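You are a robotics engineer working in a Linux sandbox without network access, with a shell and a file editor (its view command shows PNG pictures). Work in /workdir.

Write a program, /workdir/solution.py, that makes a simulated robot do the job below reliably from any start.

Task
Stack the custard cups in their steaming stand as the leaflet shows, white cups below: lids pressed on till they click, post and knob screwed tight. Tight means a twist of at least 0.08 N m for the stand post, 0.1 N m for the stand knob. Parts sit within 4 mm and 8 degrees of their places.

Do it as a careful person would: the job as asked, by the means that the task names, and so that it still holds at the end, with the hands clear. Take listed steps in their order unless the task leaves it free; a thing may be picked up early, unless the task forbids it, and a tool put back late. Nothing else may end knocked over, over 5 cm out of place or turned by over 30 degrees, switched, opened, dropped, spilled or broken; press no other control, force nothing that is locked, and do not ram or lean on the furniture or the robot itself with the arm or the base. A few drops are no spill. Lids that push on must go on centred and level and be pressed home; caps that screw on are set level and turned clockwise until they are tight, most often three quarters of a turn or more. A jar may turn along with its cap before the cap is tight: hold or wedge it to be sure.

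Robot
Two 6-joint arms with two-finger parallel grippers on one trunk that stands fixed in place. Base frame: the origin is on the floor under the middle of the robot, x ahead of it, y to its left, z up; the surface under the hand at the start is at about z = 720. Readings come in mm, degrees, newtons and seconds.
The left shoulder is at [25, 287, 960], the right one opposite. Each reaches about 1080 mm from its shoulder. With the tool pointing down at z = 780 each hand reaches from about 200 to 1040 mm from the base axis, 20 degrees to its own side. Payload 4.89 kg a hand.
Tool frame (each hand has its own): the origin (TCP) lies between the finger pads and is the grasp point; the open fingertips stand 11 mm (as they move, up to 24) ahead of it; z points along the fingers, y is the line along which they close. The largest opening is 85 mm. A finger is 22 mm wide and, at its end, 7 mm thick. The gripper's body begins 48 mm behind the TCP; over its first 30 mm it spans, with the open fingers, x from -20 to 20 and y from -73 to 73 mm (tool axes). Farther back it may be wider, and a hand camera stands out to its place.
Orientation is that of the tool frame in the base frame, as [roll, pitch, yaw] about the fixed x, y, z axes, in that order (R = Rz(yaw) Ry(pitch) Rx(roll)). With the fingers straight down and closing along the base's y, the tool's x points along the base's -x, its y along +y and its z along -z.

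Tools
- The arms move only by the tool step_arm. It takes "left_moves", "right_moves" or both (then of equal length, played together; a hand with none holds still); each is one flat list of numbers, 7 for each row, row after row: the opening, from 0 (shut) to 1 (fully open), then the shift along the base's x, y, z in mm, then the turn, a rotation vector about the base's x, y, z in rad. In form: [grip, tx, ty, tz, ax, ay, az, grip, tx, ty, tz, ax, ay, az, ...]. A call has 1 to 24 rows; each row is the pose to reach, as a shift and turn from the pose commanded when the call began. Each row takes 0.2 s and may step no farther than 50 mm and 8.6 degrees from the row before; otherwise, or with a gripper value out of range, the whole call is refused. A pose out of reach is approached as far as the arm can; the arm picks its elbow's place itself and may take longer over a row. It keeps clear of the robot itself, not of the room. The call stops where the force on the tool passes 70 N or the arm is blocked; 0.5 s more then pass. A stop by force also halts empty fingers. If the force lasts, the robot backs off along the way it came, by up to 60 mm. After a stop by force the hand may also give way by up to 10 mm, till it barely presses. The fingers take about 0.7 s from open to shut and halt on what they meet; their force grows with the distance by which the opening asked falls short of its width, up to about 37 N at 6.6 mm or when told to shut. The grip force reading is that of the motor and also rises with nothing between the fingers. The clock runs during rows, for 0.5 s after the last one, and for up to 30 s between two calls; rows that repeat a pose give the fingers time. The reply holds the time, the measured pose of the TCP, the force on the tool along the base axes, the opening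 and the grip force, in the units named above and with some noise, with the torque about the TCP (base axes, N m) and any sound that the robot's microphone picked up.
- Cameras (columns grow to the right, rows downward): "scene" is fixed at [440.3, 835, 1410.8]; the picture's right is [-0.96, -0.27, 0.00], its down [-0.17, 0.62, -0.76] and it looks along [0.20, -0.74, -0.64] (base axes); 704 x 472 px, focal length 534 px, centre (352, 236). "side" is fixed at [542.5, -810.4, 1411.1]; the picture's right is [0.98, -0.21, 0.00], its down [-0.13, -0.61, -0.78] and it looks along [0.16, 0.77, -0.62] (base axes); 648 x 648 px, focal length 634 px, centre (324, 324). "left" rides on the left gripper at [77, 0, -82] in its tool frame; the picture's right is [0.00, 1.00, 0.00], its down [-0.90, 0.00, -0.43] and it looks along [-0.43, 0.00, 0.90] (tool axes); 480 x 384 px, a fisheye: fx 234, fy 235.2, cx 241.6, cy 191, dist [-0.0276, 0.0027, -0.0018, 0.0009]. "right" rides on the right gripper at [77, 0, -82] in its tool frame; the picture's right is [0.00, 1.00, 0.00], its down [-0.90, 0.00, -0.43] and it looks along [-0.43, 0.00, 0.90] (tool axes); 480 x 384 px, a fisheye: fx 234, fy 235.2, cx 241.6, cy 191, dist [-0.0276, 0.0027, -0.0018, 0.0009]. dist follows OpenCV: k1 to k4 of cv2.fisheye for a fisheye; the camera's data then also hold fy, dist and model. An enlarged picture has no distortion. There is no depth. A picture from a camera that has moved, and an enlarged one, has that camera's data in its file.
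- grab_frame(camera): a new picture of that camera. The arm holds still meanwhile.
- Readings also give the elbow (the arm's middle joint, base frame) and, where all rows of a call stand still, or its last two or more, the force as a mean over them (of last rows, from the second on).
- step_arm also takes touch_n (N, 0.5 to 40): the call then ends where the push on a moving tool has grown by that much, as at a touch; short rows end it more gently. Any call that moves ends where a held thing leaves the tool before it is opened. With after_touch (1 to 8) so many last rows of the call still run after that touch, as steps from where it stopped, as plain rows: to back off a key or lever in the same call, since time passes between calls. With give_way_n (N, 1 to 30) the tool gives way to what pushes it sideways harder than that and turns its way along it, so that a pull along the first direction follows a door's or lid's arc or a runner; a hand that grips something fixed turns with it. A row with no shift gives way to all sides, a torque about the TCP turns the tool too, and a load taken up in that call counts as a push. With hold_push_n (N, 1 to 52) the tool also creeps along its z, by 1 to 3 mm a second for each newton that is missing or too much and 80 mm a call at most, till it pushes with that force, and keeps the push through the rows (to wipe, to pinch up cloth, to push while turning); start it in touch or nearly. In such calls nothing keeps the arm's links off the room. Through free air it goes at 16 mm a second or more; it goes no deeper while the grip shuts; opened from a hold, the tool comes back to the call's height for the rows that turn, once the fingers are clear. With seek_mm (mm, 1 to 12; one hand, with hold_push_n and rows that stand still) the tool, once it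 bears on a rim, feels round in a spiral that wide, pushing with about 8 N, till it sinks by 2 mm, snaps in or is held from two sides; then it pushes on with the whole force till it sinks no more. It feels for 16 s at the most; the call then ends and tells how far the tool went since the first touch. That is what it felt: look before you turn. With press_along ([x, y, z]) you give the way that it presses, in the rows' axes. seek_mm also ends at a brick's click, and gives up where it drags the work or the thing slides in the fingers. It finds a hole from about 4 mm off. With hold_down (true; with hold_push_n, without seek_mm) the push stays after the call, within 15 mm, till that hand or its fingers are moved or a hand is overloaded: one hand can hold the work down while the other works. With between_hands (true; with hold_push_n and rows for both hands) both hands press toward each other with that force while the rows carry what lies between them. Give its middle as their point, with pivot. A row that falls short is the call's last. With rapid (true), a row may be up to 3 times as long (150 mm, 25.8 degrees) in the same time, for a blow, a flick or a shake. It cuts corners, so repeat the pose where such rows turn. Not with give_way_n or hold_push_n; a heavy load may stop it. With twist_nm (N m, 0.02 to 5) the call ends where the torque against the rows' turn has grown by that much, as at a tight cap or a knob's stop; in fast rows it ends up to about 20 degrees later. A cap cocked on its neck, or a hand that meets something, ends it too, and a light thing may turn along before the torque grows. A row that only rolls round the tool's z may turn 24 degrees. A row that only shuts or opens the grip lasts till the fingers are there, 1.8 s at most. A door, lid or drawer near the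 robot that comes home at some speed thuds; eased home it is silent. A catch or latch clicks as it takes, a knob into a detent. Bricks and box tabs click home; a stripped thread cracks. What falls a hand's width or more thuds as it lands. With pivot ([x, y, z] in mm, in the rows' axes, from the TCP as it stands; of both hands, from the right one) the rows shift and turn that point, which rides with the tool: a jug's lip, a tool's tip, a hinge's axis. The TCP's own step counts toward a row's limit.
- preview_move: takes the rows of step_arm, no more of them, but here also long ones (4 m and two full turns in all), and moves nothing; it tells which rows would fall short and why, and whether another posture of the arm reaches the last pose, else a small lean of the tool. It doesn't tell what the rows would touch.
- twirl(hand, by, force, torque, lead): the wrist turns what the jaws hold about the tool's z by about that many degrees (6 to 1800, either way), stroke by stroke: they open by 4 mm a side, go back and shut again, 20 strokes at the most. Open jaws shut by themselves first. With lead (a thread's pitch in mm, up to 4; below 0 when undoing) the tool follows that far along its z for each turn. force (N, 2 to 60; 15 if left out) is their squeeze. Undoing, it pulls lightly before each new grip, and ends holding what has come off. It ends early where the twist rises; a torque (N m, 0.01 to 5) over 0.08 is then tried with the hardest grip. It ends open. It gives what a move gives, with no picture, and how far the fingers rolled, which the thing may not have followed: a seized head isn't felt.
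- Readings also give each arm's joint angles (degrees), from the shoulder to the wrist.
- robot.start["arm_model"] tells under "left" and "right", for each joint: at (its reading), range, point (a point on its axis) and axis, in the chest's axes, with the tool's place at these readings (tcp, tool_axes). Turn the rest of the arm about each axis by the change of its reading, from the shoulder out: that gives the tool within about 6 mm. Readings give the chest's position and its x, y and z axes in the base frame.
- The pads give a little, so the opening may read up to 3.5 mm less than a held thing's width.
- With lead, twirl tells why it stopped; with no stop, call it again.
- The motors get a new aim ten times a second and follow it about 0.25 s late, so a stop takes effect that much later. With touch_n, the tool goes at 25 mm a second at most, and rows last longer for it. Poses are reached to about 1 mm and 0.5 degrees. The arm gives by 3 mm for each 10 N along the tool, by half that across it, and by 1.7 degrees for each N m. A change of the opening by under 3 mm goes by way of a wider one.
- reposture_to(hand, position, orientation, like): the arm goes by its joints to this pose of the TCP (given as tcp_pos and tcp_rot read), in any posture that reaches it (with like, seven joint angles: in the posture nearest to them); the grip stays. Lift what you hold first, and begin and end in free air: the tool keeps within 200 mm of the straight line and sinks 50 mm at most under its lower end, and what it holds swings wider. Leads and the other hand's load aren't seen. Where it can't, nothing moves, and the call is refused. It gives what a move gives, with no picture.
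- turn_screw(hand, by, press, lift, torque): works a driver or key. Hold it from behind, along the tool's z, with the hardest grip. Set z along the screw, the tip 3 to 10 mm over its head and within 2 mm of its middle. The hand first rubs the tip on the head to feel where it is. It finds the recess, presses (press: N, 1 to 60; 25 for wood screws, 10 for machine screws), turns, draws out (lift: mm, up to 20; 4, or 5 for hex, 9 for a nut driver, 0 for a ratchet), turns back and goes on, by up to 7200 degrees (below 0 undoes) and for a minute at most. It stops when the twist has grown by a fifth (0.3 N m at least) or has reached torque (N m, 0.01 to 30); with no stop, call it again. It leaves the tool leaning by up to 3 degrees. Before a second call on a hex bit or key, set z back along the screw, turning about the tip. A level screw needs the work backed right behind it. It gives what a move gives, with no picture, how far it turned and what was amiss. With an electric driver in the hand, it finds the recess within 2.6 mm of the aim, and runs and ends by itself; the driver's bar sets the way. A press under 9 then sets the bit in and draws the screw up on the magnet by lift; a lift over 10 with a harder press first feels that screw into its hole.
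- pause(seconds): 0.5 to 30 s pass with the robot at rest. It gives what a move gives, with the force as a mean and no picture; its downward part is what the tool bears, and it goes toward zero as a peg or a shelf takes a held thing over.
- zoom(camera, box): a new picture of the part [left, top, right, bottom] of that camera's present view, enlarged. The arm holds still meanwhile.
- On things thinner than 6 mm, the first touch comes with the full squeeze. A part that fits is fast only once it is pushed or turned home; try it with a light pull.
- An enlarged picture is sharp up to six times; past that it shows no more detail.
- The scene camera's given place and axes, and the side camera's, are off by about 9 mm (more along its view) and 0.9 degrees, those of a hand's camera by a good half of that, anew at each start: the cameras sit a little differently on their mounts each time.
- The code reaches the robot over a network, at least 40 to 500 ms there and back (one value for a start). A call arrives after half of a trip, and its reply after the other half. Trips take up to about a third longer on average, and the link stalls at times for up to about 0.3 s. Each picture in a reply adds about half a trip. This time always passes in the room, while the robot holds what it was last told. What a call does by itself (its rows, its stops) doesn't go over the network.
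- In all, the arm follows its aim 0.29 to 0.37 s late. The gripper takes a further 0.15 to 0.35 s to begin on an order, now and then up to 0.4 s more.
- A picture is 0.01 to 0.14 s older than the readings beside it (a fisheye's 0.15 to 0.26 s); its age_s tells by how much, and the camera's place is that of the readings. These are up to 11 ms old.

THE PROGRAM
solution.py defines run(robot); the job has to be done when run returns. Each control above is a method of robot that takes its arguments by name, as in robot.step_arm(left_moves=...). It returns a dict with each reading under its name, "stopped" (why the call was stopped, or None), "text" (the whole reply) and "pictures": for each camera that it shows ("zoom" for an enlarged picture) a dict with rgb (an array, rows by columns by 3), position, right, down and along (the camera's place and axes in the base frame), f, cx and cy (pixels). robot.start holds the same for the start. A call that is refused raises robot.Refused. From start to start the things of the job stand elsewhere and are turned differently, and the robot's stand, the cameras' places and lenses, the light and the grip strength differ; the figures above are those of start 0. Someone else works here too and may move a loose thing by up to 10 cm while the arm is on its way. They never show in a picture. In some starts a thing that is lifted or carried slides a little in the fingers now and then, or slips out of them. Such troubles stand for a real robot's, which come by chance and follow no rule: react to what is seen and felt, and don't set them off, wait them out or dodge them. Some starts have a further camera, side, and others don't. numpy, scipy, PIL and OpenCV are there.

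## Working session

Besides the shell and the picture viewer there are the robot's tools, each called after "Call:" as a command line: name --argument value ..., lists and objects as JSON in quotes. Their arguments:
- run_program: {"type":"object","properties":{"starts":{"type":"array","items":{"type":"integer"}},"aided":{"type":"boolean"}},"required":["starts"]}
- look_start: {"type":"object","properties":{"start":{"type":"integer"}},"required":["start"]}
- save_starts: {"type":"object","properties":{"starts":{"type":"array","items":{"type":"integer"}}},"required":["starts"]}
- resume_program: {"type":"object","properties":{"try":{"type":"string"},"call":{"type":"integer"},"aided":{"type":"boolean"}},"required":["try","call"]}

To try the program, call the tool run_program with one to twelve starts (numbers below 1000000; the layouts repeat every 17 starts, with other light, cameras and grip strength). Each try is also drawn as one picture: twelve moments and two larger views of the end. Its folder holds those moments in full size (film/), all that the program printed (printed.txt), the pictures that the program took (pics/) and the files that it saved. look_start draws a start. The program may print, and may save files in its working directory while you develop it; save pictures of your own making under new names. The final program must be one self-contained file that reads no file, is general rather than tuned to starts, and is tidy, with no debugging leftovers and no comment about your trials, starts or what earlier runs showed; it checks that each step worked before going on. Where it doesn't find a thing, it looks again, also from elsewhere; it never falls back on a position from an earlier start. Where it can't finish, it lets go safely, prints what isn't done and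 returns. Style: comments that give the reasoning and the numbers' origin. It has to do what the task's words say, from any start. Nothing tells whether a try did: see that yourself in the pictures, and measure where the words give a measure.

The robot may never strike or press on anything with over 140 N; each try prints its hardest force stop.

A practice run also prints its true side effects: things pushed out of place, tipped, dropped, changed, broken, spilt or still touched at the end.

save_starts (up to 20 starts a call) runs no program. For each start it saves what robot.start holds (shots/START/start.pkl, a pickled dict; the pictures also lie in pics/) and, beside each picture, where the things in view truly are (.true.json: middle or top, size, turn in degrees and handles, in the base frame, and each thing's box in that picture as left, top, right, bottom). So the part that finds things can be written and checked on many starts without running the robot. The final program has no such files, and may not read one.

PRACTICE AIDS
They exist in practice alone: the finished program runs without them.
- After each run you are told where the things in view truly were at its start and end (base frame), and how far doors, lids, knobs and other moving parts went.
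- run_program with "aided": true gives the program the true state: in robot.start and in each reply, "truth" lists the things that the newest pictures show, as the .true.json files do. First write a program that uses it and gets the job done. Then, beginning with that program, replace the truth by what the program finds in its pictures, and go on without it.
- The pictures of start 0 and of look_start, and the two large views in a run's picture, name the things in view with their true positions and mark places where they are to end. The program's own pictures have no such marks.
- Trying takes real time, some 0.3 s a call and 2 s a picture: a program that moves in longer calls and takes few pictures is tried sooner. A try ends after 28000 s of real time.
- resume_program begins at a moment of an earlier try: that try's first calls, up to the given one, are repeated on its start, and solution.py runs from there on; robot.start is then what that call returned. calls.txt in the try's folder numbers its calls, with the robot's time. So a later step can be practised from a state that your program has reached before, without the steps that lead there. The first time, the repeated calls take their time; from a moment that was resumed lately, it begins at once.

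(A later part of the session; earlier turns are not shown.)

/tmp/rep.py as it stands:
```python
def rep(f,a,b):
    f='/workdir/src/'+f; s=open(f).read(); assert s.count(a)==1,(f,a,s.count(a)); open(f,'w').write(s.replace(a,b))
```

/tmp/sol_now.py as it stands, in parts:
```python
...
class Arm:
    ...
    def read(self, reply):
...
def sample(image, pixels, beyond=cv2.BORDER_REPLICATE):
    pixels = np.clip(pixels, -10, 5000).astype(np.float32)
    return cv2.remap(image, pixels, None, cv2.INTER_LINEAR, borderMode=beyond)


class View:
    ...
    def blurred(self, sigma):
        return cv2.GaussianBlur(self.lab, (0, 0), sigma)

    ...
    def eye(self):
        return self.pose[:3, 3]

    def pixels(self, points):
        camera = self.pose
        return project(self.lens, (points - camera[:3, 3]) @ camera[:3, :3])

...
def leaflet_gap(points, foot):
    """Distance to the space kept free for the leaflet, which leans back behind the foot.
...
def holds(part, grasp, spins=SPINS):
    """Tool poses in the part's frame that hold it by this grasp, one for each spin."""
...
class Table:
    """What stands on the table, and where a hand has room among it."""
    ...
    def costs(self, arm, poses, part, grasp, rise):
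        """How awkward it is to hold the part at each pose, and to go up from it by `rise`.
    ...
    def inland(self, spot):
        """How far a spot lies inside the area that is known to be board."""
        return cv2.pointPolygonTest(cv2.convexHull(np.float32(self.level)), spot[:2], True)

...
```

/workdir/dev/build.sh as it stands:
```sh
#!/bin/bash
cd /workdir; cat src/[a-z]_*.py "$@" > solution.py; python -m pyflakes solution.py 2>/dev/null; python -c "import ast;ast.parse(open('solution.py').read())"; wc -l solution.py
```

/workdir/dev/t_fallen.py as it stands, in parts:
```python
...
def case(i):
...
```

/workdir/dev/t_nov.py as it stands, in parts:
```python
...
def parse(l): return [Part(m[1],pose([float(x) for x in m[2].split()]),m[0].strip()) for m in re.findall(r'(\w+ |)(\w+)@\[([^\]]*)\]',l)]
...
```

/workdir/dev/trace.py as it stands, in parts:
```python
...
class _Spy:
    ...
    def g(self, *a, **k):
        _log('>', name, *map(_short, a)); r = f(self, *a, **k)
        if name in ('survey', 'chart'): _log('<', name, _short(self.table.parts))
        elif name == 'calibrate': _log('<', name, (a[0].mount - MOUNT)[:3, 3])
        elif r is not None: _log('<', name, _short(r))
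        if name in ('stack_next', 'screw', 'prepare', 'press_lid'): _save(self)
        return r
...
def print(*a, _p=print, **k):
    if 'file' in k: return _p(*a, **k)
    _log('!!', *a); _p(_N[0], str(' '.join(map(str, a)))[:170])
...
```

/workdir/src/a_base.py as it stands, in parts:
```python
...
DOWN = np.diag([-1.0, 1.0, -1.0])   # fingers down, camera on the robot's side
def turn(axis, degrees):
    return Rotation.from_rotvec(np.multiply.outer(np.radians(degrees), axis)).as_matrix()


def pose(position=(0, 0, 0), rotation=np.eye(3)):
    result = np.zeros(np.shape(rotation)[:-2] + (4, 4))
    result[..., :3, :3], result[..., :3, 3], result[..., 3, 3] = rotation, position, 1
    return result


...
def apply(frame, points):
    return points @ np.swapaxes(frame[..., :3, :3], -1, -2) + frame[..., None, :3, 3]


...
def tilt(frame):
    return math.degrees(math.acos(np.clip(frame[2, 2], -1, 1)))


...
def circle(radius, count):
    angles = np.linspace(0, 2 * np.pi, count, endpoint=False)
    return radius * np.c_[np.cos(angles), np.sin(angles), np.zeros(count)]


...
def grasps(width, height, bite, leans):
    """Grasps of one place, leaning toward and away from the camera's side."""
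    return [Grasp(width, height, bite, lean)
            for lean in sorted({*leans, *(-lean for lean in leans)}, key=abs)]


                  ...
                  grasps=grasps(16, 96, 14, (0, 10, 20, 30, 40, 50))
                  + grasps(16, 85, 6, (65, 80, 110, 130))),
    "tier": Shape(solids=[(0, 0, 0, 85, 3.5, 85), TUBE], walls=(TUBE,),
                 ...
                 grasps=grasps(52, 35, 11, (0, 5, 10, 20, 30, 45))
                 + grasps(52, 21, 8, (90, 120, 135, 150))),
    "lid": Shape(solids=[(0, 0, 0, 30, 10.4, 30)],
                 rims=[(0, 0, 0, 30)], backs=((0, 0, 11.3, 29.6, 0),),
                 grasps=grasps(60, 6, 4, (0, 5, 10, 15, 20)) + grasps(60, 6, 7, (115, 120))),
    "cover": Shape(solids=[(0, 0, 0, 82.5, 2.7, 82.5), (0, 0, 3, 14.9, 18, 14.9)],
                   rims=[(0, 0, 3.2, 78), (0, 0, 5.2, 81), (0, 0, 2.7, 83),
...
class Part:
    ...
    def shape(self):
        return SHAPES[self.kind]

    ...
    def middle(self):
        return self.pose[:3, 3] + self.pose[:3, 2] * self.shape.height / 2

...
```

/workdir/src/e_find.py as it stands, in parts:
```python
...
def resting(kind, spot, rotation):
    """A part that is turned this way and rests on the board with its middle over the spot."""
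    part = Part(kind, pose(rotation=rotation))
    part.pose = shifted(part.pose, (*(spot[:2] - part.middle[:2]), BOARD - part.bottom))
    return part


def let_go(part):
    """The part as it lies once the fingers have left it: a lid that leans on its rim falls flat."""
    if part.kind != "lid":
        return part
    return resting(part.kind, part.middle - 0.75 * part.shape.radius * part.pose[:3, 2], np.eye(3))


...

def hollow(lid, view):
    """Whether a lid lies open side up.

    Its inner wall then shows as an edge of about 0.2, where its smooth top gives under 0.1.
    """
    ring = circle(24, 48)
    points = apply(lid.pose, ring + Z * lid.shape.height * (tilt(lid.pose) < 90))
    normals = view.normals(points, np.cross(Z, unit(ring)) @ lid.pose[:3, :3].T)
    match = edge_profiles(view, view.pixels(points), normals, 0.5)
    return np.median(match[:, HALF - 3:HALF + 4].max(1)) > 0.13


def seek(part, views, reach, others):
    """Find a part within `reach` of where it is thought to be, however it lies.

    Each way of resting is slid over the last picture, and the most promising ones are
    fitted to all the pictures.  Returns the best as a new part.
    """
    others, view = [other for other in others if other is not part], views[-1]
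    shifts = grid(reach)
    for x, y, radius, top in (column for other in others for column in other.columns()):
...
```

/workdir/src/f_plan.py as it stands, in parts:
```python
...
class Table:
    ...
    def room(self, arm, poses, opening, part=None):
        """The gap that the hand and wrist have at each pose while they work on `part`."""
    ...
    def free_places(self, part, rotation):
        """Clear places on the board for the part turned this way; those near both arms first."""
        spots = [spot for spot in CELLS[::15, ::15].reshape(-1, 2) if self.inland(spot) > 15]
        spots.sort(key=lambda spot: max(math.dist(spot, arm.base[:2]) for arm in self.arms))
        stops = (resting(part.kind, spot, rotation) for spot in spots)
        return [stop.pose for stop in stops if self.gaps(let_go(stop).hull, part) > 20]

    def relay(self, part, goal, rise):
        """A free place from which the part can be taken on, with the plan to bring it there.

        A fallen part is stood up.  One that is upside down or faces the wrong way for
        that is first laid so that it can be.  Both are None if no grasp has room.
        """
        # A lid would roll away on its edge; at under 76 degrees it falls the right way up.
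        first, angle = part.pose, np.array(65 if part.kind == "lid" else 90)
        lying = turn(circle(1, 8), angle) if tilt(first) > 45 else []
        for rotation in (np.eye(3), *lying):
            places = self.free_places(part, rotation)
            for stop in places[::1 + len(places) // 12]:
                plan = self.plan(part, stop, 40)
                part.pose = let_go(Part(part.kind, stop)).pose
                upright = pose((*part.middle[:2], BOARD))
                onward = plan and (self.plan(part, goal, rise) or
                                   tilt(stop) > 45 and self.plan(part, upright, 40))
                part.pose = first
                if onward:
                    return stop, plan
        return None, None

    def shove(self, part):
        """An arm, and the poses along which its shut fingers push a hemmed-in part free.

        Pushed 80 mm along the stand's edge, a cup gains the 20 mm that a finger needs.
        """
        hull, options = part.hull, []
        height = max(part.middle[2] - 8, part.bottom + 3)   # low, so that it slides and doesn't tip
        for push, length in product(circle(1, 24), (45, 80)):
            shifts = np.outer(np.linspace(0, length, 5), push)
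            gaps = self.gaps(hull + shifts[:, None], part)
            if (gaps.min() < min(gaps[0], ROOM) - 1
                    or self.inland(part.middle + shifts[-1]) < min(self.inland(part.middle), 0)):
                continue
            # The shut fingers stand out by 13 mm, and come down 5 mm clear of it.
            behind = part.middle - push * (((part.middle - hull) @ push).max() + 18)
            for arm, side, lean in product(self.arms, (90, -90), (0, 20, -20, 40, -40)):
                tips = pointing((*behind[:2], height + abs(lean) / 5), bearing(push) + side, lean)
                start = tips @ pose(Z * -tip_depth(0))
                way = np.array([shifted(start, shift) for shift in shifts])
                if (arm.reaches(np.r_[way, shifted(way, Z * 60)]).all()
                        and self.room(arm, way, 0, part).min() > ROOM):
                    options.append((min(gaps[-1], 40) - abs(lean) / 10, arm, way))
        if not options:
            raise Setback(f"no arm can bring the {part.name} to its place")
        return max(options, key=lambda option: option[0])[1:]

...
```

```bash
cd /workdir && python - <<'EOF'
import sys,re; sys.path.insert(0,'/tmp')
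from rep import rep
s=open('src/e_find.py').read(); i=s.index('def hollow'); j=s.index('def seek')
s=s[:i]+'''def hollow(lid, view):
    """Whether a lid lies open side up.

    Its wall then shades its floor by a quarter or more; its top is even to within a twentieth.
    """
    face = lid.pose @ pose(Z * lid.shape.height * (tilt(lid.pose) < 90))
    rings = np.array([apply(face, circle(radius, 48)) for radius in range(17, 26)])
    light = sample(view.blurred(1), view.pixels(rings))[..., 0]
    return np.median(np.ptp(light, axis=0) - 0.13 * light.max(0)) > 0


'''+s[j:]
open('src/e_find.py','w').write(s)
s=open('src/f_plan.py').read(); i=s.index('    def relay'); j=s.index('    def shove')
s=s[:i]+'''    def relay(self, part, goal, rise):
        """A free place from which the part can be taken on, with the plan to bring it there.

        A fallen part is stood up.  One that is upside down or faces the wrong way for that
        is first laid on its side, and if it is too hemmed in for that, first moved as it is.
        Both are None if no grasp has room.
        """
        # A lid would roll away on its edge; at under 76 degrees it falls the right way up.
        first, lying = part.pose, np.array(65 if part.kind == "lid" else 90)
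        stages = [[], [np.eye(3)], turn(circle(1, 8), lying), [DOWN]][:2 + round(tilt(first) / 90)]

        def leads_on(stop, rotations):
            part.pose = let_go(Part(part.kind, stop)).pose
            stops = [resting(part.kind, part.middle, rotation).pose for rotation in rotations]
            onward = self.plan(part, goal, rise) or any(self.plan(part, to, 40) for to in stops)
            part.pose = first
            return onward

        for following, rotations in zip(stages, stages[1:]):
            for rotation in rotations:
                places = self.free_places(part, rotation)
                for stop in places[::1 + len(places) // 12]:
                    plan = self.plan(part, stop, 40)
                    if plan and leads_on(stop, following):
                        return stop, plan
        return None, None

'''+s[j:]
open('src/f_plan.py','w').write(s)
rep('a_base.py',"grasps=grasps(60, 6, 4, (0, 5, 10, 15, 20)) + grasps(60, 6, 7, (115, 120))),","""grasps=grasps(60, 6, 4, (0, 5, 10, 15, 20))
                 + grasps(60, 6, 7, (115, 120)) + grasps(60, 5, 4, (160, 175))),""")
rep('a_base.py',"(90, 120, 135, 150)","(90, 120, 135, 150, 170)")
EOF
timeout 200 python dev/t_lids.py | tail -1; timeout 370 python dev/t_fallen.py lid 60
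```

```text
wrong []
lid path {0: 8, 1: 12}
lid touch {-2: 1, -1: 1, 0: 5, 1: 13} 19:n15x913b-59t180 49:n14x848b-52t0
lid prop {-1: 1, 0: 19} 14:n14x878b-52t20
s 133
```

```bash
cd /workdir && python - <<'EOF'
import sys,re; sys.path.insert(0,'/tmp')
from rep import rep
rep('e_find.py','''    if part.kind != "lid":
        return part
''','''    if part.kind != "lid" or tilt(part.pose) > 90:
        return part
''')
EOF
timeout 250 python dev/t_fallen.py lid 60; timeout 320 python dev/t_fallen.py cup 90
```

```text
lid path {0: 8, 1: 9, 2: 3}
lid touch {-2: 1, -1: 1, 0: 5, 2: 13} 19:n15x913b-59t180 49:n14x848b-52t0
lid prop {-1: 1, 0: 19} 14:n14x878b-52t20
s 154
cup path {0: 11, 1: 15, 2: 4}
cup touch {-1: 2, 0: 9, 1: 14, 2: 5} 40:n11x912b-43t0 49:n11x847b-20t86
cup prop {-1: 2, 0: 16, 1: 6, 2: 6} 14:n12x878b-58t125 47:n12x897b-75t150
s 166
```

```bash
cd /workdir && timeout 200 python dev/t_fallen.py knob 45; timeout 150 python dev/t_fallen.py post 30; timeout 200 python dev/mock.py 0 1 2 3 4 5 6 7 8 | cut -c1-44
```

```text
knob path {0: 5, 1: 10}
knob touch {-1: 4, 0: 7, 1: 2, 2: 2} 1:n17x876b-53t0 4:n17x879b-41t96 7:n17x878b-51t96 43:n17x901b-27t180
knob prop {-1: 3, 0: 12} 5:n17x826b-30t45 8:n17x826b-30t45 14:n17x878b-37t45
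s 54
post path {-1: 3, 0: 5, 1: 2} 0:n1x901b-83t90 12:n1x901b-71t90 18:n1x901b-63t90
post touch {-1: 9, 1: 1} 1:n1x876b-122t90 4:n1x879b-78t90 7:n1x778b-97t90 10:n1x527b-128t90 13:n1x778b-143t90 16:n1x913b-112t90 22:n1x527b-92t90 25:n1x899b-49t90 28:n1x827b-90t90
post prop {-2: 3, 0: 5, 1: 1, 2: 1} 2:n1x829b-60t80 5:n1x827b-73t80 14:n1x878b-68t80
s 64
0 stack 18 t 844 calls 384 high 87 cpu 13 po
1 stack 18 t 773 calls 356 high 62 cpu 12 po
2 stack 18 t 836 calls 383 high 163 cpu 11 f
3 stack 18 t 804 calls 367 high 75 cpu 10 po
4 stack 18 t 782 calls 366 high 62 cpu 10 fo
5 stack 18 t 763 calls 354 high 62 cpu 10 po
6 stack 18 t 797 calls 362 high 62 cpu 14 po
7 stack 18 t 778 calls 364 high 62 cpu 9 fo:
```

```bash
cd /workdir && cat > /tmp/d3.py <<'EOF'
import sys; sys.argv=['x','post','1']; __name__='x'
exec(open('/workdir/dev/t_fallen.py').read())
sh0=Table.shove
def sh(self,part):
    foot=self.stack[0]
    print('  post mid',part.middle,'axis',part.pose[:3,2],'foot',foot.middle[:2],'leaf gap',leaflet_gap(part.hull,self.behind).min().round(),'inland',round(self.inland(part.middle)))
    print('  takes',[(a.side[0],g.lean,round(c,1)) for a in self.arms for g in part.shape.grasps for c in [self.costs(a,part.pose@holds(part,g),part,g,31).min()] if c<99][:8], 'places',len(self.free_places(part,np.eye(3))),[len(self.free_places(part,r)) for r in turn(circle(1,8),np.array(90))])
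    return sh0(self,part)
Table.shove=sh
for i in (0,12,18,1,10,13,22,28,2): print(case(i))
EOF
timeout 300 python /tmp/d3.py
```

```text
  post mid [ 939.46 -117.13  736.  ] axis [-0.99  0.13  0.  ] foot [901.25 215.67] leaf gap 53.0 inland 33
  takes [] places 35 [0, 3, 1, 6, 0, 3, 1, 7]
('path', -1, '0:n1x901b-83t90')
  post mid [1027.77 -166.96  736.  ] axis [ 0.93 -0.37  0.  ] foot [900.97 196.47] leaf gap 59.0 inland 1
  takes [] places 51 [6, 6, 8, 4, 3, 5, 6, 6]
('path', -1, '12:n1x901b-71t90')
  post mid [1061.64  -97.22  736.  ] axis [0.98 0.19 0.  ] foot [901.25 215.67] leaf gap 13.0 inland -90
  takes [] places 35 [0, 3, 1, 6, 0, 3, 1, 7]
('path', -1, '18:n1x901b-63t90')
  post mid [782.75 -42.65 736.  ] axis [-0.79 -0.61  0.  ] foot [875.85 107.68] leaf gap 120.0 inland 92
  takes [] places 31 [3, 3, 2, 2, 4, 3, 1, 3]
('touch', -1, '1:n1x876b-122t90')
  post mid [459.36 102.82 736.  ] axis [-0.9   0.43  0.  ] foot [527.21 188.99] leaf gap 88.0 inland 119
  takes [] places 43 [4, 4, 3, 4, 4, 4, 4, 4]
('touch', -1, '10:n1x527b-128t90')
  post mid [655.05 147.87 736.  ] axis [-0.33 -0.94  0.  ] foot [777.99 239.46] leaf gap 168.0 inland 138
  takes [] places 47 [3, 12, 16, 13, 3, 11, 14, 13]
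('touch', -1, '13:n1x778b-143t90')
  post mid [523.83  73.71 736.  ] axis [1.   0.05 0.  ] foot [527.21 188.99] leaf gap 28.0 inland 60
  takes [] places 43 [4, 4, 3, 4, 4, 4, 4, 4]
('touch', -1, '22:n1x527b-92t90')
  post mid [827.98  41.78 736.  ] axis [-1.  -0.1  0. ] foot [827.48 139.84] leaf gap 30.0 inland 23
  takes [] places 19 [0, 2, 1, 1, 0, 2, 1, 1]
('touch', -1, '28:n1x827b-90t90')
  post mid [899.58 -85.2  748.29] axis [ 0.49 -0.86  0.17] foot [828.52  40.04] leaf gap 7.0 inland -46
  takes [] places 38 [6, 8, 17, 3, 4, 5, 17, 2]
  post mid [ 887.94 -128.67  748.29] axis [ 0.49 -0.86  0.17] foot [828.52  40.04] leaf gap 17.0 inland -32
  takes [('r', 110, np.float64(14.7)), ('r', -110, np.float64(15.1))] places 38 [6, 8, 17, 3, 4, 5, 17, 2]
('prop', -2, '2:n1x829b-60t80')
```

```bash
cd /workdir && python - <<'EOF'
import sys,re; sys.path.insert(0,'/tmp')
from rep import rep
rep('a_base.py','''                  + grasps(16, 85, 6, (65, 80, 110, 130))),''','''                  + grasps(16, 85, 6, (65, 80, 110, 130)) + grasps(16, 40, 6, (65, 90, 115))),''')
EOF
timeout 250 python dev/t_fallen.py post 30; (timeout 280 python dev/mock.py 0 1 2 3 4 5 6 7 8 | cut -c1-62 > /tmp/mk1 &  timeout 280 python dev/mock.py 9 10 11 12 13 14 15 16 | cut -c1-62 > /tmp/mk2; wait); cat /tmp/mk1 /tmp/mk2; awk 'length>100' src/*.py; dev/build.sh
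```

```text
post path {-1: 1, 0: 8, 1: 1} 18:n1x901b-63t90
post touch {-1: 9, 1: 1} 1:n1x876b-122t90 4:n1x879b-78t90 7:n1x778b-97t90 10:n1x527b-128t90 13:n1x778b-143t90 16:n1x913b-112t90 22:n1x527b-92t90 25:n1x899b-49t90 28:n1x827b-90t90
post prop {0: 7, 1: 3}
s 58
0 stack 18 t 844 calls 384 high 87 cpu 13 po:r10/2 ti:l35/7 cu
1 stack 18 t 773 calls 356 high 62 cpu 13 po:r20/4 ti:r35/7 cu
2 stack 18 t 836 calls 383 high 163 cpu 12 fo:l10/2 po:r10/3 t
3 stack 18 t 804 calls 367 high 75 cpu 11 po:r20/4 ti:l35/7 cu
4 stack 18 t 782 calls 366 high 62 cpu 10 fo:l10/2 po:r30/6 ti
5 stack 18 t 763 calls 354 high 62 cpu 11 po:r30/6 ti:r35/7 cu
6 stack 18 t 797 calls 362 high 62 cpu 14 po:l0/0 ti:l-35/7 cu
7 stack 18 t 778 calls 364 high 62 cpu 10 fo:l10/2 po:r40/9 ti
9 stack 18 t 768 calls 360 high 62 cpu 11 fo:l0/1 po:r40/11 ti
10 stack 18 t 834 calls 386 high 77 cpu 11 fo:l0/1 po:r40/9 ti
12 stack 18 t 769 calls 354 high 76 cpu 11 po:r40/8 ti:l35/7 c
13 stack 18 t 822 calls 372 high 69 cpu 12 po:r10/2 ti:l35/7 c
14 stack 18 t 832 calls 380 high 79 cpu 14 po:r10/2 ti:l35/7 c
16 stack 18 t 798 calls 364 high 66 cpu 13 po:r20/4 ti:r35/7 c
1891 solution.py
```

```bash
cd /workdir && dev/build.sh && wc -l solution.py && python -c "import ast;ast.parse(open('solution.py').read())" && grep -n "trace\|probe\|open(" solution.py | head; md5sum solution.py; cp solution.py /tmp/solution_v8.py; cp -r src /tmp/src_v8
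```

```text
1891 solution.py
1891 solution.py
5ddd0cacef0869506e62e40cf920caa8  solution.py
```

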